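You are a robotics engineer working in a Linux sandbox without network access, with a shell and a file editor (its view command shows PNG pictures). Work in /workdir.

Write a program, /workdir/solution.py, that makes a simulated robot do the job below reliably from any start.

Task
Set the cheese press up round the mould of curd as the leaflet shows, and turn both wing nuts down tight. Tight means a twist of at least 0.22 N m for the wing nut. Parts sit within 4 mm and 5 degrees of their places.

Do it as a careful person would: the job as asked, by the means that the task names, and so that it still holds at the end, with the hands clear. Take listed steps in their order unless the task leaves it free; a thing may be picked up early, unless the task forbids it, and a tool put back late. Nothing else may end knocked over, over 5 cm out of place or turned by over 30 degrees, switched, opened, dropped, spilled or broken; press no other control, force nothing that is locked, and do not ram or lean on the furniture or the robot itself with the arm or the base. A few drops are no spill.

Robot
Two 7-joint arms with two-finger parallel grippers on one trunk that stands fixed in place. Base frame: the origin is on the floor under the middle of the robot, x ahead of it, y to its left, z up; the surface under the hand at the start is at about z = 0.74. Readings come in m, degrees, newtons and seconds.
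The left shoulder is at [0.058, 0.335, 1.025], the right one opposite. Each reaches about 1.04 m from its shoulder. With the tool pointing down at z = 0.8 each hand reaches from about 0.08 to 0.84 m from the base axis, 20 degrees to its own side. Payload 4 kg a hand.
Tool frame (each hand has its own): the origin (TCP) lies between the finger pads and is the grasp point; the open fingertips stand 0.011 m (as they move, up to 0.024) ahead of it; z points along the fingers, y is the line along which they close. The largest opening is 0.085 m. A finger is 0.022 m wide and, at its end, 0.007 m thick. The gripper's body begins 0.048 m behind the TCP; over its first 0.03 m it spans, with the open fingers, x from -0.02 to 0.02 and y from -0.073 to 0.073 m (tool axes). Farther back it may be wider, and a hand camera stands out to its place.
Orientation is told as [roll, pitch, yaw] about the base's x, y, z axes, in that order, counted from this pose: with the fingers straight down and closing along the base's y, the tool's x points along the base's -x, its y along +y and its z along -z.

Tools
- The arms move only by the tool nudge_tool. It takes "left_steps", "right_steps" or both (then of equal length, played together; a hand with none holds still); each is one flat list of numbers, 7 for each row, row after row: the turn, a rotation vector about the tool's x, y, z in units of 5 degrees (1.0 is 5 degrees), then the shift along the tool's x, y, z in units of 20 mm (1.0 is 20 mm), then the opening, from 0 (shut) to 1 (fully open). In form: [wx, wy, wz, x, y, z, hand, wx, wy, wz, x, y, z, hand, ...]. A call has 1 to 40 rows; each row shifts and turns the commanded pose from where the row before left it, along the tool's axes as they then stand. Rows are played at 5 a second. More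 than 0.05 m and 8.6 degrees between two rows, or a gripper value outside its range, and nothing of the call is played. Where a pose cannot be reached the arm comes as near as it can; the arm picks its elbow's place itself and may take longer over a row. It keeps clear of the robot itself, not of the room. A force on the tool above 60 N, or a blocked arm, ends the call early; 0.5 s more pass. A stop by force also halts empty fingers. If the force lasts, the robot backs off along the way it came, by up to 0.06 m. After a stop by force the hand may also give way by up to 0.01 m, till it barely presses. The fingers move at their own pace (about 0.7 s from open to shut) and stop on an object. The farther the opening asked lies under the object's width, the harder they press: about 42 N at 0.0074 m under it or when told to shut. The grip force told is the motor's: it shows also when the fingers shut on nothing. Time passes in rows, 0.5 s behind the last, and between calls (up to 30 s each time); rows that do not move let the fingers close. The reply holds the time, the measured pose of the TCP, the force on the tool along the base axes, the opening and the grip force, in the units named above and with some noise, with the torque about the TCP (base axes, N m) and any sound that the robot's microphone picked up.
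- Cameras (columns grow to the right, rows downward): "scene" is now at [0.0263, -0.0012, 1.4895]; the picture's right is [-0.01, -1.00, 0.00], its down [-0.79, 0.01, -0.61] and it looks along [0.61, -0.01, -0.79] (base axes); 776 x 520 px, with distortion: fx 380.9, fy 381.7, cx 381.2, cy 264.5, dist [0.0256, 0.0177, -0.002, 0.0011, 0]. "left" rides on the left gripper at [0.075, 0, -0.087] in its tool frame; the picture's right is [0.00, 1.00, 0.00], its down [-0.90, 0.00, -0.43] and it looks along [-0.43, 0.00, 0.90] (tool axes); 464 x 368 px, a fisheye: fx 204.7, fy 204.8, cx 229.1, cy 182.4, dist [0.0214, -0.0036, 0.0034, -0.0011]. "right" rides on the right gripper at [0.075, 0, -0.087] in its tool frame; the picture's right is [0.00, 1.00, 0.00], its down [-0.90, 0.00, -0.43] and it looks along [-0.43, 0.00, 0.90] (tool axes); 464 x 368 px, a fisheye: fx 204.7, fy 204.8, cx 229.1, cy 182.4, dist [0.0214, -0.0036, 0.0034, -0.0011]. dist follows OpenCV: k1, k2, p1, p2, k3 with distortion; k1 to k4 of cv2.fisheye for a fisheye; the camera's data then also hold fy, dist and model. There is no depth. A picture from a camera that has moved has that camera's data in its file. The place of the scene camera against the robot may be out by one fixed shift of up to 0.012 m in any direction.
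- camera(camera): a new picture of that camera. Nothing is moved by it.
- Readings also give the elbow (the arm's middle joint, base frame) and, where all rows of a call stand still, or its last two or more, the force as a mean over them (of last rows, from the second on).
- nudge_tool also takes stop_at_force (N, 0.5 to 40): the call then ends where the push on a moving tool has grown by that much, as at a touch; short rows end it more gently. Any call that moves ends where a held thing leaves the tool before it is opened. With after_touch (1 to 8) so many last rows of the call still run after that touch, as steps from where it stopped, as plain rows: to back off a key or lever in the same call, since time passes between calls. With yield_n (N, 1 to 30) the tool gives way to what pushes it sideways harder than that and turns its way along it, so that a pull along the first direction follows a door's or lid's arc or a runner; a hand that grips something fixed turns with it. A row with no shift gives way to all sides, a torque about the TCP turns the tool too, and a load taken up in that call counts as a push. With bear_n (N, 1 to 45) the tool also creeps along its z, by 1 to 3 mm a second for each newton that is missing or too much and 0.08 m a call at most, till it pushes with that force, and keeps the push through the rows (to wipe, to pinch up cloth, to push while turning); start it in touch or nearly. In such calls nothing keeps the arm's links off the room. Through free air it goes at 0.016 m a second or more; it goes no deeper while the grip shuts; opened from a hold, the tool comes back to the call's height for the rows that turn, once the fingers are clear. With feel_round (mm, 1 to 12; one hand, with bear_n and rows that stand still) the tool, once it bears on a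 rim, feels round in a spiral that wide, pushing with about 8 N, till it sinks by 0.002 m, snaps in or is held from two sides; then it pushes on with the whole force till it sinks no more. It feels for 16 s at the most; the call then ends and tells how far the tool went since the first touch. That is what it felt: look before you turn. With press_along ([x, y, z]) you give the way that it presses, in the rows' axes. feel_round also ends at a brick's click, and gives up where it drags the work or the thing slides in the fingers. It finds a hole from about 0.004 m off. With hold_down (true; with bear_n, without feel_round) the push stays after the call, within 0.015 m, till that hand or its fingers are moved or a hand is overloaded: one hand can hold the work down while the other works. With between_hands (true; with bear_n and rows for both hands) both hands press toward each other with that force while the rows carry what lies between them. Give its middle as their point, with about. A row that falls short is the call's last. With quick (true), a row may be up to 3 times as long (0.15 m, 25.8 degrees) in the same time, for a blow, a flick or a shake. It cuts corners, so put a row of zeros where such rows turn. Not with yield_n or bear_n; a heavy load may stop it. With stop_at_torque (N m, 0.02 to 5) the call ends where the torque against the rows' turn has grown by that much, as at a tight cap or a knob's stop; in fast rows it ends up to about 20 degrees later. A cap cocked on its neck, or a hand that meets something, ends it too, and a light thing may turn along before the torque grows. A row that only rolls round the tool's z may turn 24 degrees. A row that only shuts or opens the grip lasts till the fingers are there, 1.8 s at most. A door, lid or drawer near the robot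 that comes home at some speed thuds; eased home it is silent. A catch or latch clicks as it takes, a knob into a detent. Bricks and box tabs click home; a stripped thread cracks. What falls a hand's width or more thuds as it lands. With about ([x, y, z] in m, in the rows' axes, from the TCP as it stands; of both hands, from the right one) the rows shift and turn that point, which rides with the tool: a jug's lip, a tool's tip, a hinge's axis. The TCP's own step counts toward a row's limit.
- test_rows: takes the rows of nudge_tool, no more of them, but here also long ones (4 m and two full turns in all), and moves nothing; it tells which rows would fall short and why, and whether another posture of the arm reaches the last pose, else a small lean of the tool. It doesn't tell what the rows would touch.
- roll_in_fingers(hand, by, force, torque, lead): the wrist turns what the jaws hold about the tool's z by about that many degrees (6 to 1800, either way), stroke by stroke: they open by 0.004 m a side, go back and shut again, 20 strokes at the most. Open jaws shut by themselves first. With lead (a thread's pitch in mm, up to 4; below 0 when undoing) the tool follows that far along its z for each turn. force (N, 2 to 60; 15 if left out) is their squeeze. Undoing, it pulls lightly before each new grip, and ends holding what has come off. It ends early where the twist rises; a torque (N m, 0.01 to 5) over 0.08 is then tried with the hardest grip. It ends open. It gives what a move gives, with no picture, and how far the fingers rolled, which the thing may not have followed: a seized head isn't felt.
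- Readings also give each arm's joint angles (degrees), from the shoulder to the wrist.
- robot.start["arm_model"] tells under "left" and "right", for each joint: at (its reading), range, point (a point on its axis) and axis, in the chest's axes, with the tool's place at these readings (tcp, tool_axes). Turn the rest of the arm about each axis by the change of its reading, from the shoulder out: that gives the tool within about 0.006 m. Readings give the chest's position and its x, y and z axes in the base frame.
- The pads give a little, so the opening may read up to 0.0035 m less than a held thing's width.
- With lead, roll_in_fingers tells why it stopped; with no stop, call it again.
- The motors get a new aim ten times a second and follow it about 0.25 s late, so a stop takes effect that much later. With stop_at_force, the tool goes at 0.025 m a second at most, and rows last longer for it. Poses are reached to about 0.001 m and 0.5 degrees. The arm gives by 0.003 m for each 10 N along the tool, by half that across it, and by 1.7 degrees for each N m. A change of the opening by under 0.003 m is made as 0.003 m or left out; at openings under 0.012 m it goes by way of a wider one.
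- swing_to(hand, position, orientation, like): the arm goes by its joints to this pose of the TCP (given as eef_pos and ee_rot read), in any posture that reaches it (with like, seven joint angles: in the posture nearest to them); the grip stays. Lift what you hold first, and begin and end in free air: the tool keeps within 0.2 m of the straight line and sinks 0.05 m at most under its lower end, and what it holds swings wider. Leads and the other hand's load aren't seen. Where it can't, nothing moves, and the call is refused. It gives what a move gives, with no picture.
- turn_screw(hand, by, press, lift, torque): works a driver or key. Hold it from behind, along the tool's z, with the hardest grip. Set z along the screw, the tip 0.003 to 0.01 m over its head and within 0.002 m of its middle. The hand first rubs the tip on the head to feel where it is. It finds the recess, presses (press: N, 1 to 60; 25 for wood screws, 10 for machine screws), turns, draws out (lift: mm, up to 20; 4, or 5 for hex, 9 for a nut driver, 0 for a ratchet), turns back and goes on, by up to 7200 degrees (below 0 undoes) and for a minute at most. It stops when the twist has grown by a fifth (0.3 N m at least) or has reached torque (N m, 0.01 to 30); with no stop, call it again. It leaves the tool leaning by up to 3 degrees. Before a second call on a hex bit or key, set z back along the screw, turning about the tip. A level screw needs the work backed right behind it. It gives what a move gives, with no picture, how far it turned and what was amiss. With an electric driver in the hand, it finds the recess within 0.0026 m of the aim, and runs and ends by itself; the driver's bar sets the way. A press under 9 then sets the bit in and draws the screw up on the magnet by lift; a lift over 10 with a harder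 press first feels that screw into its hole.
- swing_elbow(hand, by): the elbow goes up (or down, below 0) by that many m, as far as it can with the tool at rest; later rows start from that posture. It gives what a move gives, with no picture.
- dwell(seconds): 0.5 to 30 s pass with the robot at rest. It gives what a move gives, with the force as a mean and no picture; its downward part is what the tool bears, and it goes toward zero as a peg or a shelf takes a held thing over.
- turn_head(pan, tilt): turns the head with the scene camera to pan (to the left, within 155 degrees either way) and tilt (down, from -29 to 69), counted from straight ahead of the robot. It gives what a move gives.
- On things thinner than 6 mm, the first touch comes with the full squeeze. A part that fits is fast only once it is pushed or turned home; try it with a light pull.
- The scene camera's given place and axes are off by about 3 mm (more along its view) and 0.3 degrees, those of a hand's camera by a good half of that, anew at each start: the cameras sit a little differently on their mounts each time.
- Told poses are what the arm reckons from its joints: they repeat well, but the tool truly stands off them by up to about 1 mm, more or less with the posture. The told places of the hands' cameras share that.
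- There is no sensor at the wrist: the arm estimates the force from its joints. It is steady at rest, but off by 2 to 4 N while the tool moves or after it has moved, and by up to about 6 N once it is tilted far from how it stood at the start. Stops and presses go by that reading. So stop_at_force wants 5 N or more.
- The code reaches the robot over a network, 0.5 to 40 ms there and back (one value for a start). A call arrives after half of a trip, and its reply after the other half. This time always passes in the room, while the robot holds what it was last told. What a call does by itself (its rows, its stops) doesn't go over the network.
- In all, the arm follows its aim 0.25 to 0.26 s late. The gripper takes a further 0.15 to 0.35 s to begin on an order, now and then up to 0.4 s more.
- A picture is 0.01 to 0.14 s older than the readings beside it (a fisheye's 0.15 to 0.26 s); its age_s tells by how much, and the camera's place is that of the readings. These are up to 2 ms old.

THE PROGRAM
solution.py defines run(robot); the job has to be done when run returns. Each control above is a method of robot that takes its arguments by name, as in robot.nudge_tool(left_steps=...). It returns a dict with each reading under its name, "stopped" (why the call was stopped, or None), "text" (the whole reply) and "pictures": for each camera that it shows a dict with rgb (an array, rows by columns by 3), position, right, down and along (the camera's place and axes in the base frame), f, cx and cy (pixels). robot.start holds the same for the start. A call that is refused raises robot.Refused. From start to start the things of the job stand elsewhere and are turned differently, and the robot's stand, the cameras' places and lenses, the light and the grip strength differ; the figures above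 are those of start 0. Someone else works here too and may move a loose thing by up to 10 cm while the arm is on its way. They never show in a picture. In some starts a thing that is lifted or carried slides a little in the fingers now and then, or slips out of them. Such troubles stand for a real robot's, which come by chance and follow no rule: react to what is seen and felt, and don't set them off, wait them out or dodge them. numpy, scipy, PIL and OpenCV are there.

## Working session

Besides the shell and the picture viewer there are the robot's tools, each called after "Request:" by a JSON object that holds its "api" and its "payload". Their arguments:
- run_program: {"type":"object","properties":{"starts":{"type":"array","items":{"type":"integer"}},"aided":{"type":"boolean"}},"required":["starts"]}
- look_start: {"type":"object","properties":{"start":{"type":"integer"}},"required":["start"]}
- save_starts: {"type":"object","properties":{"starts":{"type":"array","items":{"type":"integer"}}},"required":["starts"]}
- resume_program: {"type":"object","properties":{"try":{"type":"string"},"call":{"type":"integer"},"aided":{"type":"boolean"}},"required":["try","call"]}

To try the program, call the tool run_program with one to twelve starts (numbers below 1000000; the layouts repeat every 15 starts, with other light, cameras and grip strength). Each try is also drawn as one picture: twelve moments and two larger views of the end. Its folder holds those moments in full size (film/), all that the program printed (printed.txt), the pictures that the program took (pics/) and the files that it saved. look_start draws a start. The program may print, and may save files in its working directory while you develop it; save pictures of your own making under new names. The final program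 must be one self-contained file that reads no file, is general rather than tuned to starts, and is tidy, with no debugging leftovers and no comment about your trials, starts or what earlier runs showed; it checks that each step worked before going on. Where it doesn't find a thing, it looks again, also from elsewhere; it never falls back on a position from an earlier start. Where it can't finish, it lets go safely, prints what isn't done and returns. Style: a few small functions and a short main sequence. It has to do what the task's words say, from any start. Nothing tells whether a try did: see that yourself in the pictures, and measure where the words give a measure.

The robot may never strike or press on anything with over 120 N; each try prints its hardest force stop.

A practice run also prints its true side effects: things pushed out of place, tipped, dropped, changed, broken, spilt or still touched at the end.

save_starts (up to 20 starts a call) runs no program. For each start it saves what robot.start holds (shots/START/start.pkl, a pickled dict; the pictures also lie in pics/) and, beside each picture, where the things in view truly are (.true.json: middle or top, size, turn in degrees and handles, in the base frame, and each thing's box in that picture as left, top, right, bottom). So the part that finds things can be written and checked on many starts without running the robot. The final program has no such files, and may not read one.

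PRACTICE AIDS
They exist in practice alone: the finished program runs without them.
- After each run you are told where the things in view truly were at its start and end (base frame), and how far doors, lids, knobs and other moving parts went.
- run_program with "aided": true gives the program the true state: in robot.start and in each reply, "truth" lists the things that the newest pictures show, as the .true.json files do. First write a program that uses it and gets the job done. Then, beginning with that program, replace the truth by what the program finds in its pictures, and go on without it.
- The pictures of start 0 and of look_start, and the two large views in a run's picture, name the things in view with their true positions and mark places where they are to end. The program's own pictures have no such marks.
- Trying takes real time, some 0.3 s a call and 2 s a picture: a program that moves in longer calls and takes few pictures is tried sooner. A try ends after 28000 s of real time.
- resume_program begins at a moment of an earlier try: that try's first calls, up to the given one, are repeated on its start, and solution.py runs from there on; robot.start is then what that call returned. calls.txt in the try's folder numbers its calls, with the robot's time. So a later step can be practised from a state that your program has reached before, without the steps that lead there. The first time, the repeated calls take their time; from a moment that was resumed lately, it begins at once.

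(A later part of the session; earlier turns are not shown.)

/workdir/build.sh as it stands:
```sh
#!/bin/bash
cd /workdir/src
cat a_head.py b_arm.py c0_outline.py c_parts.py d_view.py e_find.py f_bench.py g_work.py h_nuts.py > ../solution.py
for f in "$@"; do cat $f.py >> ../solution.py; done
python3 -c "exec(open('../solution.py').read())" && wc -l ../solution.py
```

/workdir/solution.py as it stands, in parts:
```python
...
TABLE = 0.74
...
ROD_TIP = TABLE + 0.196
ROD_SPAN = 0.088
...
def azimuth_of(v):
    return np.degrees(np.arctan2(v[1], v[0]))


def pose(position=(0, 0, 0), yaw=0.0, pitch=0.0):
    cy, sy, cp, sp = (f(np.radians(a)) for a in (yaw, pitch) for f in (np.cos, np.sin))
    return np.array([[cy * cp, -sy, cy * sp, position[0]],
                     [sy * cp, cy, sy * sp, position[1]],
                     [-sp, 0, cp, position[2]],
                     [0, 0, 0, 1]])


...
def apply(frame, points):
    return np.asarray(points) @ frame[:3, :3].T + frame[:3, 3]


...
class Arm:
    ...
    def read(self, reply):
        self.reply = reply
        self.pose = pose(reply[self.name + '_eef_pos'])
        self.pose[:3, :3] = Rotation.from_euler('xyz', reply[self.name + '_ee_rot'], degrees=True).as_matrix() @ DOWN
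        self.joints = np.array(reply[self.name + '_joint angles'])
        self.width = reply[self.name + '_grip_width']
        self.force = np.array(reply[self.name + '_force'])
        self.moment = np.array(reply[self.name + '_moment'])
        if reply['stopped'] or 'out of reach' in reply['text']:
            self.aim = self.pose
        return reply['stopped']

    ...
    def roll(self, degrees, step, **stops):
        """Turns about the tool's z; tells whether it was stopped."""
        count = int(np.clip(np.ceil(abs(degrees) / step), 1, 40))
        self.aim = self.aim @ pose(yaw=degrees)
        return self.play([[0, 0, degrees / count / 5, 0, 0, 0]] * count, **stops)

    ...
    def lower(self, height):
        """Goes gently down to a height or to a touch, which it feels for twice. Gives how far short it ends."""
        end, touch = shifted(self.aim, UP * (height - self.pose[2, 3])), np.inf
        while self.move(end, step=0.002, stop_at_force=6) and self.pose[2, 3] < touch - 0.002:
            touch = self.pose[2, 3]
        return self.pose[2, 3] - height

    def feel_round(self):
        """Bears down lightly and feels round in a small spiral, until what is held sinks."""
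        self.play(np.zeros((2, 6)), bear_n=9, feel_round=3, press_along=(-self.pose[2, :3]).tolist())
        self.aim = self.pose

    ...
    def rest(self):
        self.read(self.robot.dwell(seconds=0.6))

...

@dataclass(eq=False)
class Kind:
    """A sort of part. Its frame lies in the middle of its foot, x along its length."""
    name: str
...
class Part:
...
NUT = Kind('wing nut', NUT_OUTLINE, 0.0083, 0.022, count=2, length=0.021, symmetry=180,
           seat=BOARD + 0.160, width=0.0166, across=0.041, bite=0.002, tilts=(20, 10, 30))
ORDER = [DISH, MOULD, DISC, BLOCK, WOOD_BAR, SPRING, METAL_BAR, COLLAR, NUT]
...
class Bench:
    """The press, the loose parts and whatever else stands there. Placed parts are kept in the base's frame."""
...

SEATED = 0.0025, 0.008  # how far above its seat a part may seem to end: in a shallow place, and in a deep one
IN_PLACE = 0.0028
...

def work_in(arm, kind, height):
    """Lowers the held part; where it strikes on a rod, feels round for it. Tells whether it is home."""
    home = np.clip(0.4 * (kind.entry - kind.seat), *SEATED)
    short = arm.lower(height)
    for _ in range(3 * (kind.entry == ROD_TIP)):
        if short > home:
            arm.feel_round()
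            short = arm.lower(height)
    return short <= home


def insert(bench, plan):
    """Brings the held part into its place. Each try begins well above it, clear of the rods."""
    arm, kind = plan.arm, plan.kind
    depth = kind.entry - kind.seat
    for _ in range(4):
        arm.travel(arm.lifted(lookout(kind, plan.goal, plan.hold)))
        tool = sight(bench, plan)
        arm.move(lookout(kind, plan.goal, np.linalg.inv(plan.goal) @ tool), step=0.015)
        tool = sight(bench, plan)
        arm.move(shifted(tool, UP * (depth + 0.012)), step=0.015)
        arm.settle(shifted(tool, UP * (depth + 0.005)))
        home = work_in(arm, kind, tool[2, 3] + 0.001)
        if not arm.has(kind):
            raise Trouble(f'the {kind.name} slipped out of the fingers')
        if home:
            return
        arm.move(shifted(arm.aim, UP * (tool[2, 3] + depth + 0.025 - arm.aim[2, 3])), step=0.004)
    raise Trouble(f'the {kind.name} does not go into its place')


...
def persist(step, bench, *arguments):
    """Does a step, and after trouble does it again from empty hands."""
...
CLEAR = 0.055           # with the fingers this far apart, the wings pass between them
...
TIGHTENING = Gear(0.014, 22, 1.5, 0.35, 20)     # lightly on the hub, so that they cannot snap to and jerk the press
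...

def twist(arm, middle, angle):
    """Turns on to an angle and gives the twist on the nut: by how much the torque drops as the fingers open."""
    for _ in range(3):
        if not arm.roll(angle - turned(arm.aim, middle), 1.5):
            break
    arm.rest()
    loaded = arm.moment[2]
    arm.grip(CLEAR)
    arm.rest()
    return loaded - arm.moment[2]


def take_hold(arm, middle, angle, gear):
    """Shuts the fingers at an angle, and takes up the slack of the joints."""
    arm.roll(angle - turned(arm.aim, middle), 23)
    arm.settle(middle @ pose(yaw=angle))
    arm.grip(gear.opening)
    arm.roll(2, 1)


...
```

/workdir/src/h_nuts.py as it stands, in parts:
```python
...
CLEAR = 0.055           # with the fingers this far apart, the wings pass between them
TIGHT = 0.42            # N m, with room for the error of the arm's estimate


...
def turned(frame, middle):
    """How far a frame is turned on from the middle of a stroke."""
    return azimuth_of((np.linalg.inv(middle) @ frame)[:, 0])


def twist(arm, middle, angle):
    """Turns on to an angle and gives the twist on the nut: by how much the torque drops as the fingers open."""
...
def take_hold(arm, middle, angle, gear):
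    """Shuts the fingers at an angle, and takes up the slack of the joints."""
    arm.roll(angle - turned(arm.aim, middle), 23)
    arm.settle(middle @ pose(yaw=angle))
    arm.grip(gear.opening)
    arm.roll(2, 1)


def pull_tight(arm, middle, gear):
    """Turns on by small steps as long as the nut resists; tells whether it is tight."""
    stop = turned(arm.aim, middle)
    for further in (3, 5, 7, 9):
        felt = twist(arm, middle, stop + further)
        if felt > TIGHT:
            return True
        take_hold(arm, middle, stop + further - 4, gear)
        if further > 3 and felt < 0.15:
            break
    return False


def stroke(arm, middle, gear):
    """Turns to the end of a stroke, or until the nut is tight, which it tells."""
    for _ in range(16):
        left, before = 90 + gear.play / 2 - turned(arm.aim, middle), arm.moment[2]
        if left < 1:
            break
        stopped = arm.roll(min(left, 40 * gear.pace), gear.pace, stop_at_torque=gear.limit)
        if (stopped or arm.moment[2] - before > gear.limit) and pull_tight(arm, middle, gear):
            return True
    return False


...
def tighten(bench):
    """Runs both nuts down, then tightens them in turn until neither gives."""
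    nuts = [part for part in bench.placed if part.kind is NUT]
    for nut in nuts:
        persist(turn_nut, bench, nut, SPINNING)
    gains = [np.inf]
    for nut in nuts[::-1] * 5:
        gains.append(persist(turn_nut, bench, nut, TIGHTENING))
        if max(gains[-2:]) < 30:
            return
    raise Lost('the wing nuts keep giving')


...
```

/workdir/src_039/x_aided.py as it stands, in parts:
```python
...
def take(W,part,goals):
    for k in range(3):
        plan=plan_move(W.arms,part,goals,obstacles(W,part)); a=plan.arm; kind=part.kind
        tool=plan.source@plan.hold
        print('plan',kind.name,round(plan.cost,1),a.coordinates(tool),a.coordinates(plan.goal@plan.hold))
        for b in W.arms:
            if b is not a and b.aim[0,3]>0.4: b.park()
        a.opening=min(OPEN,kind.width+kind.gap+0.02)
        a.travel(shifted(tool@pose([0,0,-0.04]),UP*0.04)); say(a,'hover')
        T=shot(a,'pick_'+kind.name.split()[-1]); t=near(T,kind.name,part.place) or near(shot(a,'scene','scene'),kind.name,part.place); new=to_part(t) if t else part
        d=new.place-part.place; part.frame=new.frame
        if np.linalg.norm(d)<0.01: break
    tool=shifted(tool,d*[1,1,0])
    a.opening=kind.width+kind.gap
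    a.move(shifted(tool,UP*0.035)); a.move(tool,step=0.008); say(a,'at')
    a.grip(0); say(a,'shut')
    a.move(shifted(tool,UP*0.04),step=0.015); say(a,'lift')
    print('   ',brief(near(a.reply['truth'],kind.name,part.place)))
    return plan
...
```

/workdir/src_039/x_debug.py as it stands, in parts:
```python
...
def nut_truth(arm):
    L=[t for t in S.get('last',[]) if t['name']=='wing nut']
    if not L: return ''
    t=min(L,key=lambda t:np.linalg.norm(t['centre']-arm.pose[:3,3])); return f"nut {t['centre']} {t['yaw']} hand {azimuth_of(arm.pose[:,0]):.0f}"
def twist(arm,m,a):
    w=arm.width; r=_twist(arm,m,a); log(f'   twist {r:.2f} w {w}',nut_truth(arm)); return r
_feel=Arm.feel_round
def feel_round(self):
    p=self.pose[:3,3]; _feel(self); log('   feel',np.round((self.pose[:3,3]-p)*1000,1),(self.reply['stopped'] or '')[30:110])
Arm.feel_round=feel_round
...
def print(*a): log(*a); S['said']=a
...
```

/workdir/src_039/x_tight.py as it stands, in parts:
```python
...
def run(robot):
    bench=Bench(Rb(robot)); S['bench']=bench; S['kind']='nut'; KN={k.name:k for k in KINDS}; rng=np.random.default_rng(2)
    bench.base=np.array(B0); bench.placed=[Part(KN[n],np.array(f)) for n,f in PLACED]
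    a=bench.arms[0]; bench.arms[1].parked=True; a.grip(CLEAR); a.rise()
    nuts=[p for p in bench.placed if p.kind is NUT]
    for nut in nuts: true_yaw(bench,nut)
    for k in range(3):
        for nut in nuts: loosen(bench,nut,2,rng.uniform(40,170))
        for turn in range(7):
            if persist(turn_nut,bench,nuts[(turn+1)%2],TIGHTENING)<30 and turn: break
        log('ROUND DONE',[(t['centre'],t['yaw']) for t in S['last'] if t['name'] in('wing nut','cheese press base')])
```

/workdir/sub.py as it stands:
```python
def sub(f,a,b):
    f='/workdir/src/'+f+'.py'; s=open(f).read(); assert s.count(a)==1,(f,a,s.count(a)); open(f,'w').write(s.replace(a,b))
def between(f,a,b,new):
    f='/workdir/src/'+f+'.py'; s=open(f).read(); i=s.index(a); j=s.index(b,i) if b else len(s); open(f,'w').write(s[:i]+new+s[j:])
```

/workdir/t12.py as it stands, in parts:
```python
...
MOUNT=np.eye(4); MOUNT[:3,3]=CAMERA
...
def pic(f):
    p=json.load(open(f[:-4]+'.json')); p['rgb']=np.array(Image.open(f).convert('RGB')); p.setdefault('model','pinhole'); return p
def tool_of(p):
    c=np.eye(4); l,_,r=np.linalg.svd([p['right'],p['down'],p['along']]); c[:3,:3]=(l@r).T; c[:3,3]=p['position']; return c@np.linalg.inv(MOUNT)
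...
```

```bash
cd /workdir; cat > ed16.py <<'E'
from sub import *
between('g_work','def work_in(','def insert(','''def work_in(arm, kind, height):
    """Lowers the held part; where it strikes on a rod, feels round for as long as that helps. Tells if it is home."""
    home = np.clip((kind.entry - kind.seat) / 8, *SEATED)
    short, before = arm.lower(height), np.inf
    while kind.entry == ROD_TIP and home < short < before - 0.002:
        arm.feel_round()
        short, before = arm.lower(height), short
    return short <= home


''')
sub('g_work','SEATED = 0.0025, 0.008 ','SEATED = 0.0025, 0.007 ')
E
python ed16.py; cat >> t12.py <<'E'
if sys.argv[1]=='mount':
    d=sys.argv[3]
    print('MOUNT='+repr({s:mount_error_of(q,tool_of(q)).tolist() for s in ('left','right') for q in [pic(f'{d}/pics/000_{s}.png')]}))
E
./build.sh; awk 'length>120{print FILENAME": "FNR}' solution.py; (echo; python t12.py mount solution.py runs/039_start132; cat <<'E'
def mount_error_of(p,t): return np.array(MOUNT[p])
class Rb:
    def __init__(s,r): s.r=r; s.start=dict(r.start); s.start['pictures']={'left':'left','right':'right'}
    def __getattr__(s,k): return getattr(s.r,k)
LIMIT=2400
def true_yaw(bench,nut):
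    p=apply(bench.base,nut.place); t=min([t for t in S['last'] if t['name']=='wing nut'],key=lambda t:np.linalg.norm(t['centre']-p))
    nut.frame=pose(nut.place,t['yaw']-azimuth_of(bench.base[:,0]))
def set_up(robot):
    bench=Bench(Rb(robot)); S['bench']=bench; S['kind']='nut'
    S['last']=robot.camera(camera='scene')['truth']; B=[t for t in S['last'] if t['name']=='cheese press base'][0]
    bench.base=pose([*B['centre'][:2],TABLE],B['yaw'])
    for k in ORDER:
        for x in ((0,) if k.count==1 else (ROD_SPAN,-ROD_SPAN)): bench.placed.append(Part(k,pose([x,0,k.seat-TABLE])))
    nuts=[p for p in bench.placed if p.kind is NUT]
    for nut in nuts: true_yaw(bench,nut)
    return bench,nuts
def run(robot):
    bench,nuts=set_up(robot); bench.arms[0].opening=CLEAR
    for k in (0,1,0): persist(turn_nut,bench,nuts[k],TIGHTENING)
    log('DONE',[(t['centre'],t['yaw']) for t in S['last'] if t['name'] in('wing nut','cheese press base')])
E
) > src/x_t132.py; ./build.sh x_lib x_debug x_t132
```

```text
1362 ../solution.py
1496 ../solution.py
```

Request:
{"api": "resume_program", "payload": {"try": "039_start132", "call": 832, "aided": true}}

```text
start 132: the program crashed; ended at 1478 s after 1 calls; force stops 0; side effects: none; picture: runs/043_start132/film.png
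truly, at the start (base frame, m): whey dish middle [0.777, 0.31, 0.75], turned -61.0 degrees; cheese mould middle [0.811, -0.19, 0.77], turned -80.0 degrees; yellow pressing disc middle [0.606, 0.28, 0.755], turned -84.0 degrees; red pusher block middle [0.521, -0.222, 0.758], turned 33.0 degrees; wooden pressing bar middle [0.504, 0.222, 0.749], turned -87.0 degrees; metal top bar middle [0.515, -0.052, 0.745], turned -84.0 degrees; spring middle [0.576, 0.124, 0.756], turned 47.0 degrees; brass collar middle [0.794, 0.481, 0.744], turned -180.0 degrees; spring middle [0.598, -0.109, 0.756], turned 139.0 degrees; brass collar middle [0.624, -0.287, 0.744], turned -12.0 degrees; wing nut middle [0.612, 0.423, 0.748], turned 55.0 degrees; wing nut middle [0.513, -0.366, 0.748], turned 77.0 degrees; cheese press base middle [0.71, 0.05, 0.838], turned -90.0 degrees
truly, at the end (base frame, m): whey dish middle [0.709, 0.049, 0.78], turned -153.0 degrees; cheese mould middle [0.71, 0.049, 0.803], turned -2.0 degrees; yellow pressing disc middle [0.71, 0.048, 0.823], turned -144.0 degrees; red pusher block middle [0.71, 0.047, 0.836], turned 95.0 degrees; wooden pressing bar middle [0.711, 0.05, 0.863], turned -90.0 degrees; metal top bar middle [0.71, 0.05, 0.908], turned -90.0 degrees; spring middle [0.709, 0.138, 0.886], turned 60.0 degrees; brass collar middle [0.709, -0.038, 0.92], turned 63.0 degrees; spring middle [0.709, -0.038, 0.889], turned 47.0 degrees; brass collar middle [0.71, 0.138, 0.916], turned 75.0 degrees; wing nut middle [0.711, 0.138, 0.932], turned 78.0 degrees; wing nut middle [0.71, -0.038, 0.935], turned 128.0 degrees
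Traceback (most recent call last):
  File "solution.py", line 1494, in run
    bench,nuts=set_up(robot); bench.arms[0].opening=CLEAR
               ~~~~~~^^^^^^^
  File "solution.py", line 1486, in set_up
    S['last']=robot.camera(camera='scene')['truth']; B=[t for t in S['last'] if t['name']=='cheese press base'][0]
                                                       ~~~~~~~~~~~~~~~~~~~~~~~~~~~~~~~~~~~~~~~~~~~~~~~~~~~~~~~~^^^
IndexError: list index out of range
```

```bash
cd /workdir; python - <<'E'
from sub import *
sub('x_t132',"""; B=[t for t in S['last'] if t['name']=='cheese press base'][0]
    bench.base=pose([*B['centre'][:2],TABLE],B['yaw'])""","""
    bench.base=pose([0.71,0.05,TABLE],-90)""")
sub('x_t132',"""    for nut in nuts: true_yaw(bench,nut)
""","""    for nut,yaw in zip(nuts,(128,78)): nut.frame=pose(nut.place,yaw+90)
""")
E
./build.sh x_lib x_debug x_t132
```

```text
1496 ../solution.py
```

Request:
{"api": "resume_program", "payload": {"try": "039_start132", "call": 832, "aided": true}}

```text
start 132: the program ran to its end; ended at 2031 s after 364 calls; force stops 0; side effects: none; picture: runs/044_start132/film.png
truly, at the start (base frame, m): whey dish middle [0.777, 0.31, 0.75], turned -61.0 degrees; cheese mould middle [0.811, -0.19, 0.77], turned -80.0 degrees; yellow pressing disc middle [0.606, 0.28, 0.755], turned -84.0 degrees; red pusher block middle [0.521, -0.222, 0.758], turned 33.0 degrees; wooden pressing bar middle [0.504, 0.222, 0.749], turned -87.0 degrees; metal top bar middle [0.515, -0.052, 0.745], turned -84.0 degrees; spring middle [0.576, 0.124, 0.756], turned 47.0 degrees; brass collar middle [0.794, 0.481, 0.744], turned -180.0 degrees; spring middle [0.598, -0.109, 0.756], turned 139.0 degrees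; brass collar middle [0.624, -0.287, 0.744], turned -12.0 degrees; wing nut middle [0.612, 0.423, 0.748], turned 55.0 degrees; wing nut middle [0.513, -0.366, 0.748], turned 77.0 degrees; cheese press base middle [0.71, 0.05, 0.838], turned -90.0 degrees
truly, at the end (base frame, m): whey dish middle [0.709, 0.049, 0.78], turned -153.0 degrees; cheese mould middle [0.71, 0.048, 0.803], turned -2.0 degrees; yellow pressing disc middle [0.71, 0.047, 0.823], turned -145.0 degrees; red pusher block middle [0.71, 0.046, 0.835], turned 94.0 degrees; wooden pressing bar middle [0.71, 0.048, 0.862], turned -91.0 degrees; metal top bar middle [0.71, 0.049, 0.908], turned -91.0 degrees; spring middle [0.71, 0.136, 0.886], turned 60.0 degrees; brass collar middle [0.709, -0.039, 0.918], turned 63.0 degrees; spring middle [0.708, -0.039, 0.888], turned 47.0 degrees; brass collar middle [0.711, 0.136, 0.916], turned 74.0 degrees; wing nut middle [0.711, 0.137, 0.932], turned 78.0 degrees; wing nut middle [0.71, -0.039, 0.934], turned 109.0 degrees; cheese press base middle [0.711, 0.049, 0.838], turned -90.0 degrees
```

```bash
cd /workdir; wc -l runs/044_start132/log.txt; cut -c1-200 runs/044_start132/log.txt | sed 's/the commanded.*nut/nut/' | head -110
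```

```text
60 runs/044_start132/log.txt
1478 turn right lean 6
1488    v1 sight_base press base m 0.81 vis 0.66 moved [ 0.5 -1.8  0. ] tilt 0.0 err [-0.5 -1.8  0. ] truetilt 0 yaw -0.1
1492    lower straddle short -0.0 F [-1.  -0.5 -0.2] w 0.0554 xy [708.7 -40.4]
1510       roll 60 M -0.15 -> 0.24 F [0.8 2.1 1.5] : the torque grew by the amount asked; the co nut [0.71, -0.038, 0.935] 119.0 hand 96
1514    twist 0.01 w 0.016 nut [0.71, -0.038, 0.935] 116.0 hand 94
1524    twist -0.09 w 0.0164 nut [0.71, -0.038, 0.935] 115.0 hand 92
1545       roll 60 M -0.01 -> 0.10 F [ 1.7  3.1 -0.6]  nut [0.71, -0.038, 0.935] 59.0 hand 33
1556       roll 60 M 0.10 -> 0.15 F [-1.1  4.   1.2]  nut [0.71, -0.038, 0.935] 1.0 hand -26
1564       roll 50 M 0.15 -> 0.07 F [-1.   2.8  1.8]  nut [0.71, -0.038, 0.935] -51.0 hand -76
1564    stroke False False 101 w 0.0175 F [-1.   2.8  1.8] nut [0.71, -0.038, 0.935] -51.0 hand -76
1585       roll 60 M -0.16 -> 0.20 F [ 1.9  1.7 -0.1] : the torque grew by the amount asked; the co nut [0.71, -0.038, 0.935] -53.0 hand 100
1589    twist 0.19 w 0.0172 nut [0.71, -0.038, 0.935] -55.0 hand 97
1604    twist 0.19 w 0.0172 nut [0.71, -0.038, 0.935] -60.0 hand 95
1619    twist 0.03 w 0.0168 nut [0.71, -0.038, 0.935] -63.0 hand 93
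1628       roll 60 M -0.12 -> 0.09 F [ 2.3  1.9 -0.6]  the torque grew by the amount asked; the com nut [0.71, -0.038, 0.935] -71.0 hand 86
1632    twist 0.14 w 0.0164 nut [0.71, -0.038, 0.935] -73.0 hand 83
1643    twist 0.20 w 0.0164 nut [0.71, -0.038, 0.935] -73.0 hand 81
1658    twist 0.12 w 0.0168 nut [0.71, -0.039, 0.934] -77.0 hand 78
1681       roll 60 M -0.01 -> -0.18 F [ 2.6  1.2 -0.7] : the torque grew by the amount asked; the co nut [0.71, -0.039, 0.934] -129.0 hand 25
1685    twist 0.15 w 0.016 nut [0.71, -0.039, 0.934] -131.0 hand 22
1700    twist 0.02 w 0.016 nut [0.71, -0.039, 0.934] -132.0 hand 20
1713       roll 60 M 0.00 -> 0.18 F [-1.   2.1  0.1] : the torque grew by the amount asked; the co nut [0.71, -0.039, 0.934] -141.0 hand 11
1718    twist 0.02 w 0.0164 nut [0.71, -0.039, 0.934] -144.0 hand 7
1732    twist 0.10 w 0.016 nut [0.71, -0.039, 0.934] -145.0 hand 5
1741       roll 60 M 0.00 -> -0.08 F [ 0.6 -0.3 -1.8]  the torque grew by the amount asked; the com nut [0.71, -0.039, 0.934] -151.0 hand 1
1746    twist 0.17 w 0.0164 nut [0.71, -0.039, 0.934] -154.0 hand -2
1760    twist 0.29 w 0.016 nut [0.71, -0.039, 0.934] -154.0 hand -4
1771    twist 0.06 w 0.0164 nut [0.71, -0.039, 0.934] -156.0 hand -7
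1791       roll 60 M 0.21 -> 0.06 F [3.  3.6 0.5] : the torque grew by the amount asked; the co nut [0.71, -0.039, 0.934] 159.0 hand -48
1796    twist 0.26 w 0.0164 nut [0.71, -0.039, 0.934] 156.0 hand -51
1812    twist 0.44 w 0.0164 nut [0.71, -0.039, 0.934] 154.0 hand -53
1812    stroke False True 77 w 0.0175 F [ 1.4  1.9 -0.6] nut [0.71, -0.039, 0.934] 154.0 hand -53
1816 turned False 338
1816 turn left lean 3
1830    v2 sight_base press base m 0.76 vis 0.50 moved [0.8 0.4 0. ] tilt 0.0 err [ 0.3 -0.4  0. ] truetilt 0 yaw -0.5
1836    lower straddle short -0.5 F [-1.5  0.6  0.8] w 0.0554 xy [711.5 137.4]
1846       roll 60 M 0.01 -> 0.24 F [-1.1  0.2  0.1]  the torque grew by the amount asked; the com nut [0.711, 0.137, 0.932] 78.0 hand 50
1850    twist 0.68 w 0.0164 nut [0.711, 0.137, 0.932] 78.0 hand 47
1850    stroke False True -65 w 0.0172 F [-1.8  0.7 -0.4] nut [0.711, 0.137, 0.932] 78.0 hand 47
1853 turned False 8
1853 turn right lean 6
1867    v3 sight_base press base m 0.76 vis 0.75 moved [-0.4 -1.   0. ] tilt 0.0 err [-0.1 -1.4  0. ] truetilt 0 yaw -0.4
1871    lower straddle short 0.8 F [ 2.3  0.5 -0.3] w 0.055 xy [709.1 -41.1]
1885       roll 43 M -0.10 -> 0.12 F [1.8 6.3 1.3] : the torque grew by the amount asked; the co nut [0.71, -0.039, 0.934] 148.0 hand -60
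1890    twist 0.35 w 0.0168 nut [0.71, -0.039, 0.934] 144.0 hand -63
1905    twist 0.22 w 0.0164 nut [0.71, -0.039, 0.934] 141.0 hand -65
1922    twist 0.20 w 0.0164 nut [0.71, -0.039, 0.934] 138.0 hand -66
1933    twist 0.28 w 0.0164 nut [0.71, -0.039, 0.934] 136.0 hand -69
1941       roll 11 M -0.28 -> 0.26 F [2.2 2.7 0. ]  the torque grew by the amount asked; the com nut [0.71, -0.039, 0.934] 133.0 hand -73
1946    twist 0.16 w 0.0172 nut [0.71, -0.039, 0.934] 129.0 hand -76
1958    twist 0.14 w 0.0168 nut [0.71, -0.039, 0.934] 127.0 hand -79
1968    stroke False False 100 w 0.0172 F [ 1.1  0.5 -2. ] nut [0.71, -0.039, 0.934] 127.0 hand -76
1990       roll 60 M -0.22 -> 0.03 F [-0.8  2.3 -0.9] : the torque grew by the amount asked; the co nut [0.71, -0.039, 0.934] 126.0 hand 98
1995    twist 0.32 w 0.0175 nut [0.71, -0.039, 0.934] 121.0 hand 95
2010    twist 0.12 w 0.0172 nut [0.71, -0.039, 0.934] 118.0 hand 93
2023       roll 60 M -0.02 -> 0.25 F [ 2.   3.6 -0.3]  the torque grew by the amount asked; the com nut [0.71, -0.039, 0.934] 113.0 hand 86
2027    twist 0.52 w 0.0172 nut [0.71, -0.039, 0.934] 109.0 hand 82
2027    stroke False True -58 w 0.0175 F [ 0.3 -0.9 -1.9] nut [0.71, -0.039, 0.934] 109.0 hand 82
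2031 turned False 44
2031 DONE [([0.711, 0.137, 0.932], 78.0), ([0.71, -0.039, 0.934], 109.0), ([0.711, 0.049, 0.838], -90.0)]
```

```bash
cd /workdir; python - <<'E'
import re,glob
for f in ['runs/037_start65/log.txt']+sorted(glob.glob('runs/032*/log.txt'))[:7]:
    print(f); out=''
    for l in open(f):
        m=re.search(r' turn (left|right)',l)
        if m: out+='\n  '+m.group(1)[0].upper()+': '
        m=re.search(r'twist (\S+) .*nut \[.*, (\S+)\] (\S+) ',l)
        if m: out+=f"{m.group(1)}@{m.group(2)[3:]}/{float(m.group(3)):.0f} "
        m=re.search(r'turned (\w+) (\S+)',l)
        if m: out+=f"[{'spin' if m.group(1)=='True' else 'tight'} {m.group(2)}]"
        if 'LOOSE' in l: out+=' (loosened)'
    print(out[1:1300])
E
```

```text
runs/037_start65/log.txt
(loosened) (loosened)
  R: 0.06@33/132 0.19@33/129 0.05@33/127 0.07@33/100 0.06@33/97 0.15@32/-73 0.10@32/-75 0.55@32/-83 [tight 237]
  L: 0.78@33/101 [tight 190]
  R: 0.25@32/-84 0.86@32/-84 [tight 0] (loosened) (loosened)
  R: 0.75@32/-84 [tight 34]
  L: 0.70@33/101 [tight 229]
  R: 0.30@32/-84 0.53@32/-84 [tight 1] (loosened) (loosened)
  R: 0.10@32/-68 0.22@32/-70 0.09@32/-72 0.62@32/-84 [tight 116]
  L: 0.85@33/100 [tight 229]
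  R: 0.10@32/-83 0.29@32/-84 0.40@32/-84 [tight -3]
runs/032_start55/log.txt
  L: [spin 1778]
  R: [spin 1756]
  R: 0.29@32/102 0.62@32/102 [tight 750]
  L: 0.77@33/61 [tight 384]
  R: 0.79@32/102 [tight -1]
runs/032_start56/log.txt
  L: [spin 1775]
  L: [spin 1641]
  L: 0.60@32/106 [tight 864]
  L: 0.11@33/55 0.07@33/55 0.14@33/55 0.73@33/55 [tight 391]
  L: 0.51@32/101 [tight 2]
runs/032_start57/log.txt
  R: [spin 1637]
  L: [spin 1627]
  L: 0.00@35/-92 -0.02@35/-92 0.04@32/105 0.08@32/105 0.01@32/105 0.05@32/105 0.78@32/105 [tight 889]
  R: 0.04@35/100 0.03@35/98 0.06@35/28 0.05@35/27 0.09@35/23 0.05@35/21 0.08@34/124 0.04@34/123 0.08@34/120 0.12@34/118 0.27@33/-28 0.59@33/-28 [tight 524]
  L: 0.36@32/105 0.70@32/105 [tight 2]
runs/032_start58/log.txt
  L: [spin 1785]
  R: [spin 1764]
  R: 0.84@32/179 [tight 671]
  L: -0.01@34/71 0.00@34/71 0.06@34/-1 0.00@34/-2 0.06@34/-7 0.05@34/-9 0.04@34/-15 0.06@34/-17 0.00@34/-174 0.00@34/-174 0.06@34/-174 0.10@34/-176 0.00@34/-176 -0.09@34/-176 0.89@33/61 [tight 377]
  R: 1.02@32/179 [tight -1]
runs/032_start59/log.txt
  L: [spin 1790]
  R: [spin 1773]
  R: 0.02@34/18 0.01@34/17 0.04@33/-177 0.05@33/-178 0.06@33/52 0.06@33/50 0.06@33/48 0.05@33/46 0.05@33/44 0.06@33/43 0.06@33/42 0.05@33/40 0.06@32/17 -0.01@32/17 0.06@32/-7 0.06@32/-8 0.05@32/-11 0.07@32/-12 0.02@32/-44 0.48@32/-44 [tight 719]
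  L: 0.04@34/-108 0.05@34/-109 0.03@34/-130 0.07@34/-132 0.95@33/-105 [tight 375]
  R: 0.95@32/-44 [tight 0]
runs/032_start60/log.txt
  L: [spin 1722]
  R: [spin 1743]
  R: 0.02@34/-81 0.02@34/-83 -0.01@33/-52 -0.02@33/-52 0.07@33/84 0.05@33/83 0.07@33/71 0.07@33/70 0.05@32/31 0.06@32/28 0.05@32/-5 0.05@32/-8 0.05@32/-54 0.07@32/-54 0.23@32/-75 0.58@32/-76 [tight 752]
  L: 0.40@33/-52 [tight 496]
  R: 1.00@32/-76 [tight 0]
runs/032_start63/log.txt
  L: [spin 1776]
  R: [spin 1741]
  R: 0.05@35/42 -0.04@35/42 0.01@35/42 -0.05@35/42 -0.03@34/-157 0.06@34/-157 0.02@33/88 -0.05@33/88 -0.01@33/67 0.10@33/66 0.03@33/20 0.04@33/19 0.06@33/-116 0.00@33/-117 0.42@32/107 [tight 746]
  L: 0.05@34/177 0.03@34/176 0.09@33/-99 0.13@33/-101 0.09@33/-102 0.04@33/-123 1.24@33/-123 [tight 390]
  R: 0.79@32/105 [tight 3]
```

```bash
cd /workdir; cat > ed17.py <<'E'
from sub import *
between('h_nuts','def pull_tight(','def stroke(','''def pull_tight(arm, middle, gear):
    """Turns on by small steps as long as the nut resists; tells whether it is tight."""
    stop, felt = turned(arm.aim, middle), 0.0
    for further in (3, 5, 7, 9, 11):
        before, felt = felt, twist(arm, middle, stop + further)
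        if felt > FIRM or min(before, felt) > TIGHT:
            return True
        take_hold(arm, middle, stop + further - 4, gear)
        if further > 3 and felt < 0.15:
            break
    return False


''')
sub('h_nuts','''TIGHT = 0.42            # N m, with room for the error of the arm's estimate
''','''TIGHT = 0.42            # N m; the arm's estimate is rough, so this twist counts only when it comes twice running
FIRM = 0.68             # N m; this one counts at once
''')
sub('h_nuts','max(gains[-2:]) < 30','max(gains[-2:]) < 15')
sub('x_t132','''    for k in (0,1,0): persist(turn_nut,bench,nuts[k],TIGHTENING)
''','''    gains=[np.inf]
    for nut in nuts*4:
        gains.append(persist(turn_nut,bench,nut,TIGHTENING))
        if max(gains[-2:])<15: break
''')
sub('x_t132','LIMIT=2400','LIMIT=3400')
sub('x_debug','''    w=arm.width; r=_twist(arm,m,a); log(f'   twist {r:.2f} w {w}',nut_truth(arm)); return r''','''    W=[]; g=arm.grip
    def grip(o): W.append((arm.width,arm.reply[arm.name+'_grip_force'],arm.force)); g(o)
    arm.grip=grip; r=_twist(arm,m,a); del arm.grip; log(f'   twist {r:.2f} w {W[0][0]} g {W[0][1]} dF {np.round(W[0][2]-arm.force,1)}',nut_truth(arm)); return r''')
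E
python ed17.py; ./build.sh x_lib x_debug x_t132
```

```text
1502 ../solution.py
```

Request:
{"api": "resume_program", "payload": {"try": "039_start132", "call": 832, "aided": true}}

```text
start 132: the program ran to its end; ended at 2210 s after 475 calls; force stops 0; side effects: none; picture: runs/045_start132/film.png
truly, at the start (base frame, m): whey dish middle [0.777, 0.31, 0.75], turned -61.0 degrees; cheese mould middle [0.811, -0.19, 0.77], turned -80.0 degrees; yellow pressing disc middle [0.606, 0.28, 0.755], turned -84.0 degrees; red pusher block middle [0.521, -0.222, 0.758], turned 33.0 degrees; wooden pressing bar middle [0.504, 0.222, 0.749], turned -87.0 degrees; metal top bar middle [0.515, -0.052, 0.745], turned -84.0 degrees; spring middle [0.576, 0.124, 0.756], turned 47.0 degrees; brass collar middle [0.794, 0.481, 0.744], turned -180.0 degrees; spring middle [0.598, -0.109, 0.756], turned 139.0 degrees; brass collar middle [0.624, -0.287, 0.744], turned -12.0 degrees; wing nut middle [0.612, 0.423, 0.748], turned 55.0 degrees; wing nut middle [0.513, -0.366, 0.748], turned 77.0 degrees; cheese press base middle [0.71, 0.05, 0.838], turned -90.0 degrees
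truly, at the end (base frame, m): whey dish middle [0.705, 0.043, 0.78], turned -159.0 degrees; cheese mould middle [0.705, 0.043, 0.803], turned -9.0 degrees; yellow pressing disc middle [0.706, 0.041, 0.822], turned -151.0 degrees; red pusher block middle [0.705, 0.04, 0.835], turned 88.0 degrees; wooden pressing bar middle [0.706, 0.043, 0.862], turned -97.0 degrees; metal top bar middle [0.706, 0.043, 0.908], turned -97.0 degrees; spring middle [0.715, 0.13, 0.886], turned 53.0 degrees; brass collar middle [0.695, -0.044, 0.918], turned 56.0 degrees; spring middle [0.694, -0.044, 0.887], turned 40.0 degrees; brass collar middle [0.716, 0.13, 0.916], turned 68.0 degrees; wing nut middle [0.717, 0.13, 0.932], turned 72.0 degrees; wing nut middle [0.696, -0.044, 0.933], turned -94.0 degrees; cheese press base middle [0.706, 0.043, 0.838], turned -97.0 degrees
```

```bash
cd /workdir; d=$(ls -d runs/04*_start132 | tail -1); grep -v "roll \|sight_base\|lower " $d/log.txt | sed 's/nut \[0.7[0-9]*, /[/' | cut -c1-130
```

```text
1478 turn right lean 6
1512    twist 0.09 w 0.0164 g 4.4 dF [ 0.7  1.7 -0.1] [-0.038, 0.935] 125.0 hand 101
1523    twist 0.11 w 0.0164 g 3.5 dF [1.5 0.9 2.5] [-0.038, 0.935] 123.0 hand 99
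1544    twist 0.13 w 0.016 g 21.4 dF [2.6 0.5 0.9] [-0.038, 0.935] 100.0 hand 77
1558    twist 0.30 w 0.0168 g 5.4 dF [-4.2  0.   0.1] [-0.038, 0.935] 100.0 hand 75
1567    twist 0.08 w 0.0168 g 5.9 dF [-0.2  3.2  1.2] [-0.038, 0.935] 98.0 hand 73
1602    stroke False False 101 w 0.0175 F [0.6 6.7 1.2] [-0.038, 0.935] -51.0 hand -76
1631    twist 0.35 w 0.0164 g 21.9 dF [ 1.6  0.8 -0.3] [-0.039, 0.934] -76.0 hand 78
1646    twist 0.02 w 0.0168 g 5.2 dF [ 0.   2.2 -0.3] [-0.039, 0.934] -77.0 hand 76
1659    twist 0.18 w 0.016 g 22.1 dF [2.8 0.4 1.9] [-0.039, 0.934] -95.0 hand 60
1674    twist 0.13 w 0.0168 g 4.8 dF [0.2 2.7 0.9] [-0.039, 0.934] -95.0 hand 58
1711    twist 0.32 w 0.0168 g 21.5 dF [1.6 4.1 1. ] [-0.039, 0.934] 151.0 hand -57
1725    twist 0.32 w 0.0168 g 22.1 dF [-1.6  3.2  0.1] [-0.039, 0.934] 148.0 hand -59
1738    twist 0.30 w 0.0175 g 5.6 dF [1.7 1.1 1.5] [-0.039, 0.934] 148.0 hand -61
1754    twist 0.22 w 0.0168 g 21.7 dF [-1.9  3.4  2.3] [-0.039, 0.934] 143.0 hand -63
1768    twist -0.11 w 0.0175 g 6.4 dF [3.2 2.4 0.1] [-0.039, 0.934] 143.0 hand -65
1780    twist 0.12 w 0.0168 g 21.6 dF [4.2 4.  0.3] [-0.039, 0.934] 138.0 hand -68
1795    twist 0.19 w 0.0164 g 22.2 dF [-2.   1.5 -1.3] [-0.039, 0.934] 136.0 hand -70
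1810    twist 0.10 w 0.0175 g 5.9 dF [ 1.6  0.  -0.6] [-0.039, 0.934] 136.0 hand -72
1819    stroke False False 101 w 0.0172 F [-1.1  1.9 -0.7] [-0.039, 0.934] 130.0 hand -76
1843    twist 0.24 w 0.0168 g 21.9 dF [1.4 1.5 0.4] [-0.039, 0.934] 123.0 hand 97
1855    twist 0.31 w 0.0164 g 21.9 dF [-0.5  2.6 -0.8] [-0.039, 0.934] 120.0 hand 94
1865    twist 0.03 w 0.0175 g 5.3 dF [-3.4  1.7  0.2] [-0.039, 0.934] 120.0 hand 93
1882    twist 0.25 w 0.0168 g 21.5 dF [1.1 1.8 0.1] [-0.039, 0.934] 112.0 hand 86
1896    twist 0.16 w 0.0164 g 22.0 dF [0.1 1.6 1.5] [-0.039, 0.934] 110.0 hand 84
1908    twist 0.21 w 0.0168 g 21.7 dF [ 1.   1.  -0.3] [-0.039, 0.934] 108.0 hand 82
1919    twist -0.07 w 0.0172 g 5.0 dF [-0.6  2.6  0.3] [-0.039, 0.934] 108.0 hand 80
1936    twist 0.15 w 0.0164 g 21.7 dF [1.  1.2 3.2] [-0.04, 0.934] 95.0 hand 69
1951    twist 0.02 w 0.0172 g 4.7 dF [ 0.7  0.8 -0.5] [-0.04, 0.934] 95.0 hand 67
1994    stroke False False 101 w 0.0172 F [-4.9  0.7  2.8] [-0.039, 0.933] -49.0 hand -76
2018    twist 0.22 w 0.0164 g 21.5 dF [ 2.5  0.3 -1.9] [-0.04, 0.933] -58.0 hand 97
2032    twist 0.09 w 0.0172 g 5.1 dF [-0.9 -0.6 -1.6] [-0.04, 0.933] -58.0 hand 94
2048    twist 0.04 w 0.016 g 21.4 dF [ 2.2 -0.2 -0.1] [-0.041, 0.933] -85.0 hand 69
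2063    twist 0.31 w 0.0168 g 6.0 dF [-0.2  0.2  1.5] [-0.041, 0.933] -86.0 hand 67
2074    twist 0.08 w 0.0172 g 5.6 dF [ 1.8 -0.7 -1.7] [-0.041, 0.933] -88.0 hand 65
2090    twist 0.57 w 0.0187 g 21.9 dF [-2.1  0.8  1.9] [-0.042, 0.933] -89.0 hand 58
2105    twist 0.94 w 0.0199 g 22.1 dF [-0.3 -1.2  1.8] [-0.041, 0.933] -89.0 hand 56
2105    stroke False True -33 w 0.0172 F [-0.8  1.7 -0.5] [-0.041, 0.933] -89.0 hand 56
2108 turned False 589
2108 turn left lean 3
2147    twist 0.59 w 0.0175 g 21.3 dF [ 2.6 -0.3  0.5] [0.133, 0.932] 75.0 hand 43
2164    twist 0.64 w 0.0179 g 21.5 dF [ 3.3 -3.2 -0.3] [0.132, 0.932] 73.0 hand 43
2164    stroke False True -61 w 0.0168 F [-2.5  1.2  1.1] [0.132, 0.932] 73.0 hand 43
2166 turned False 12
2166 turn right lean 6
2205    twist 0.71 w 0.0195 g 21.8 dF [-4.5 -3.   0.2] nut [0.696, -0.044, 0.933] -94.0 hand 53
2205    stroke False True -32 w 0.0164 F [ 0.1  0.5 -0.4] nut [0.696, -0.044, 0.933] -94.0 hand 53
2210 turned False -1
2210 DONE [([0.717, 0.13, 0.932], 72.0), ([0.696, -0.044, 0.933], -94.0), ([0.706, 0.043, 0.838], -97.0)]
```

```bash
cd /workdir; cat > ed18.py <<'E'
from sub import *
sub('b_arm','''        self.width = reply[self.name + '_grip_width']
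''','''        self.width, self.squeeze = reply[self.name + '_grip_width'], reply[self.name + '_grip_force']
''')
sub('b_arm','''        self.reply = reply
''','')
between('h_nuts','def twist(','def take_hold(','''def twist(arm, middle, angle):
    """Turns on to an angle. Gives the twist, as the torque's drop when the fingers open, and if it prised them."""
    for _ in range(3):
        if not arm.roll(angle - turned(arm.aim, middle), 1.5):
            break
    arm.rest()
    loaded, prised = arm.moment[2], arm.width > NUT.width + 0.0007 and arm.squeeze > 15
    arm.grip(CLEAR)
    arm.rest()
    return loaded - arm.moment[2], prised


''')
between('h_nuts','def pull_tight(','def stroke(','''def pull_tight(arm, middle, gear):
    """Turns on by small steps while the nut resists. It is tight once a high twist prises the fingers or recurs."""
    stop, before = turned(arm.aim, middle), 0.0
    for further in (3, 5, 7, 9, 11):
        felt, prised = twist(arm, middle, stop + further)
        if felt > TIGHT and (prised or before > TIGHT):
            return True
        take_hold(arm, middle, stop + further - 4, gear)
        if further > 3 and felt < 0.15:
            break
        before = felt
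    return False


''')
between('h_nuts','TIGHT = 0.42','\n\n@dataclass','''TIGHT = 0.42            # N m, with room for the error of the arm's estimate
''')
sub('x_debug',"arm.reply[arm.name+'_grip_force']","arm.squeeze")
sub('x_debug',"twist {r:.2f} w","twist {r[0]:.2f} {r[1]} w")
sub('x_debug',"(self.reply['stopped'] or '')[30:110]","''")
sub('x_tight','''        for turn in range(7):
            if persist(turn_nut,bench,nuts[(turn+1)%2],TIGHTENING)<30 and turn: break
''','''        gains=[np.inf]
        for nut in nuts[::-1]*4:
            gains.append(persist(turn_nut,bench,nut,TIGHTENING))
            if max(gains[-2:])<15: break
''')
sub('x_tight','for k in range(3):','for k in range(2):')
E
python ed18.py; ./build.sh; grep -n "\.reply" solution.py; awk 'length>120{print FILENAME": "FNR}' solution.py; sed -n '/turning the nuts/,/^SPINNING/p' solution.py; ./build.sh x_lib x_debug x_tight
```

```text
1362 ../solution.py
# ---------------------------------------------------------------- turning the nuts

CLEAR = 0.055           # with the fingers this far apart, the wings pass between them
TIGHT = 0.42            # N m, with room for the error of the arm's estimate


@dataclass
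class Gear:
    """A way to drive a nut by its wings, half a turn a stroke."""
    opening: float
    play: float         # degrees by which the wings lag the hand
    pace: float         # degrees a row
    limit: float        # a rise of the torque by so many N m stops the hand
    strokes: int


SPINNING = Gear(0.022, 39, 15, 0.7, 10)         # along the free thread, with the fingers clear of the hub
1507 ../solution.py
```

Request:
{"api": "resume_program", "payload": {"try": "032_start65", "call": 1030, "aided": true}}

```text
start 65: the program ran to its end; ended at 2759 s after 514 calls; force stops 0; side effects: none; picture: runs/046_start65/film.png
truly, at the start (base frame, m): whey dish middle [0.773, 0.215, 0.75], turned -82.0 degrees; cheese mould middle [0.78, -0.393, 0.77], turned 16.0 degrees; yellow pressing disc middle [0.627, 0.149, 0.755], turned -81.0 degrees; red pusher block middle [0.638, -0.278, 0.758], turned 158.0 degrees; wooden pressing bar middle [0.514, 0.222, 0.749], turned 87.0 degrees; metal top bar middle [0.544, -0.342, 0.745], turned 108.0 degrees; spring middle [0.639, 0.311, 0.756], turned -144.0 degrees; brass collar middle [0.634, 0.254, 0.744], turned 64.0 degrees; spring middle [0.761, -0.3, 0.756], turned 29.0 degrees; brass collar middle [0.606, -0.492, 0.744], turned -48.0 degrees; wing nut middle [0.845, 0.02, 0.748], turned -70.0 degrees; wing nut middle [0.645, -0.379, 0.748], turned 79.0 degrees; cheese press base middle [0.71, -0.05, 0.838], turned -90.0 degrees
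truly, at the end (base frame, m): whey dish middle [0.71, -0.049, 0.779], turned -176.0 degrees; cheese mould middle [0.71, -0.049, 0.803], turned 105.0 degrees; yellow pressing disc middle [0.71, -0.049, 0.822], turned -135.0 degrees; red pusher block middle [0.711, -0.05, 0.835], turned 100.0 degrees; wooden pressing bar middle [0.711, -0.049, 0.862], turned 89.0 degrees; metal top bar middle [0.712, -0.051, 0.908], turned -91.0 degrees; spring middle [0.714, 0.039, 0.887], turned 77.0 degrees; brass collar middle [0.71, -0.138, 0.916], turned 39.0 degrees; spring middle [0.709, -0.137, 0.886], turned 73.0 degrees; brass collar middle [0.714, 0.038, 0.918], turned 16.0 degrees; wing nut middle [0.713, 0.038, 0.933], turned 100.0 degrees; wing nut middle [0.709, -0.138, 0.932], turned -84.0 degrees; cheese press base middle [0.711, -0.05, 0.838], turned -91.0 degrees; leaflet middle [1.045, 0.167, 0.873], turned -90.0 degrees
```

```bash
cd /workdir; d=$(ls -d runs/04*_start65 | tail -1); grep -v "roll \|sight_base\|lower \|stroke" $d/log.txt | sed 's/dF \[[^]]*\] //' | cut -c1-150
```

```text
1951 LOOSE nut [0.711, 0.038, 0.934] -79.0 hand 125
2002 LOOSE nut [0.709, -0.138, 0.933] 144.0 hand 168
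2005 turn right lean 3
2038    twist 0.04 False w 0.0159 g 18.6 nut [0.709, -0.138, 0.933] 131.0 hand -73
2049    twist 0.05 False w 0.0159 g 18.1 nut [0.709, -0.138, 0.933] 129.0 hand -75
2124    twist 0.57 False w 0.0171 g 21.3 nut [0.71, -0.138, 0.932] -83.0 hand 67
2135    twist 0.57 True w 0.0177 g 22.7 nut [0.709, -0.138, 0.932] -83.0 hand 64
2138 turned False 237
2138 turn left lean 6
2218    twist 0.77 True w 0.0183 g 22.2 nut [0.711, 0.038, 0.933] 101.0 hand -110
2221 turned False 190
2221 turn right lean 3
2258    twist 0.78 False w 0.0171 g 23.3 nut [0.709, -0.138, 0.932] -84.0 hand 65
2270    twist 0.71 True w 0.0183 g 20.3 nut [0.709, -0.138, 0.932] -84.0 hand 63
2273 turned False 2
2273 turn left lean 6
2311    twist 0.46 False w 0.0168 g 21.5 nut [0.711, 0.038, 0.933] 101.0 hand -107
2322    twist 0.58 True w 0.0177 g 22.2 nut [0.711, 0.038, 0.933] 101.0 hand -108
2325 turned False -3
2325 ROUND DONE [([0.711, 0.038, 0.933], 101.0), ([0.709, -0.138, 0.932], -84.0), ([0.71, -0.05, 0.838], -91.0)]
2364 LOOSE nut [0.712, 0.038, 0.934] -41.0 hand 164
2426 LOOSE nut [0.709, -0.138, 0.933] 117.0 hand 141
2429 turn right lean 3
2509    twist 0.11 False w 0.0159 g 20.1 nut [0.709, -0.138, 0.932] -76.0 hand 78
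2519    twist 0.10 False w 0.0159 g 20.0 nut [0.709, -0.138, 0.932] -78.0 hand 76
2530    twist 0.10 False w 0.0159 g 19.5 nut [0.709, -0.138, 0.932] -84.0 hand 70
2540    twist 0.24 False w 0.0165 g 20.8 nut [0.709, -0.138, 0.932] -84.0 hand 68
2551    twist 0.46 False w 0.0168 g 20.5 nut [0.709, -0.138, 0.932] -84.0 hand 66
2564    twist 0.77 True w 0.0177 g 23.3 nut [0.709, -0.138, 0.932] -84.0 hand 64
2566 turned False 211
2566 turn left lean 6
2654    twist 0.82 True w 0.018 g 21.0 nut [0.713, 0.038, 0.933] 100.0 hand -110
2657 turned False 227
2657 turn right lean 3
2689    twist 0.42 False w 0.0171 g 20.1 nut [0.709, -0.138, 0.932] -84.0 hand 65
2702    twist 0.75 True w 0.018 g 21.9 nut [0.709, -0.138, 0.932] -84.0 hand 63
2705 turned False 0
2705 turn left lean 6
2743    twist 0.44 False w 0.0168 g 21.1 nut [0.713, 0.038, 0.933] 100.0 hand -109
2755    twist 0.62 True w 0.018 g 23.2 nut [0.713, 0.038, 0.933] 100.0 hand -111
2759 turned False -1
2759 ROUND DONE [([0.713, 0.038, 0.933], 100.0), ([0.709, -0.138, 0.932], -84.0), ([0.711, -0.05, 0.838], -91.0)]
```

```bash
cd /workdir; ./build.sh; awk 'length>120{print FILENAME": "FNR}' solution.py; grep -c "pickle\|truth\|open(" solution.py; python - <<'E'
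import ast,re
s=open('/workdir/solution.py').read(); t=ast.parse(s)
names=[n.name for n in ast.walk(t) if isinstance(n,(ast.FunctionDef,ast.ClassDef))]+[n.id for n in ast.walk(t) if isinstance(n,ast.Name) and isinstance(n.ctx,ast.Store) and n.id.isupper()]
print('unused:',[n for n in set(names) if len(re.findall(r'\b'+n+r'\b',s))<2])
exec(s)
E
cp solution.py sol_047.py; rm -rf src_047; cp -r src src_047
```

```text
1362 ../solution.py
0
unused: ['run']
```

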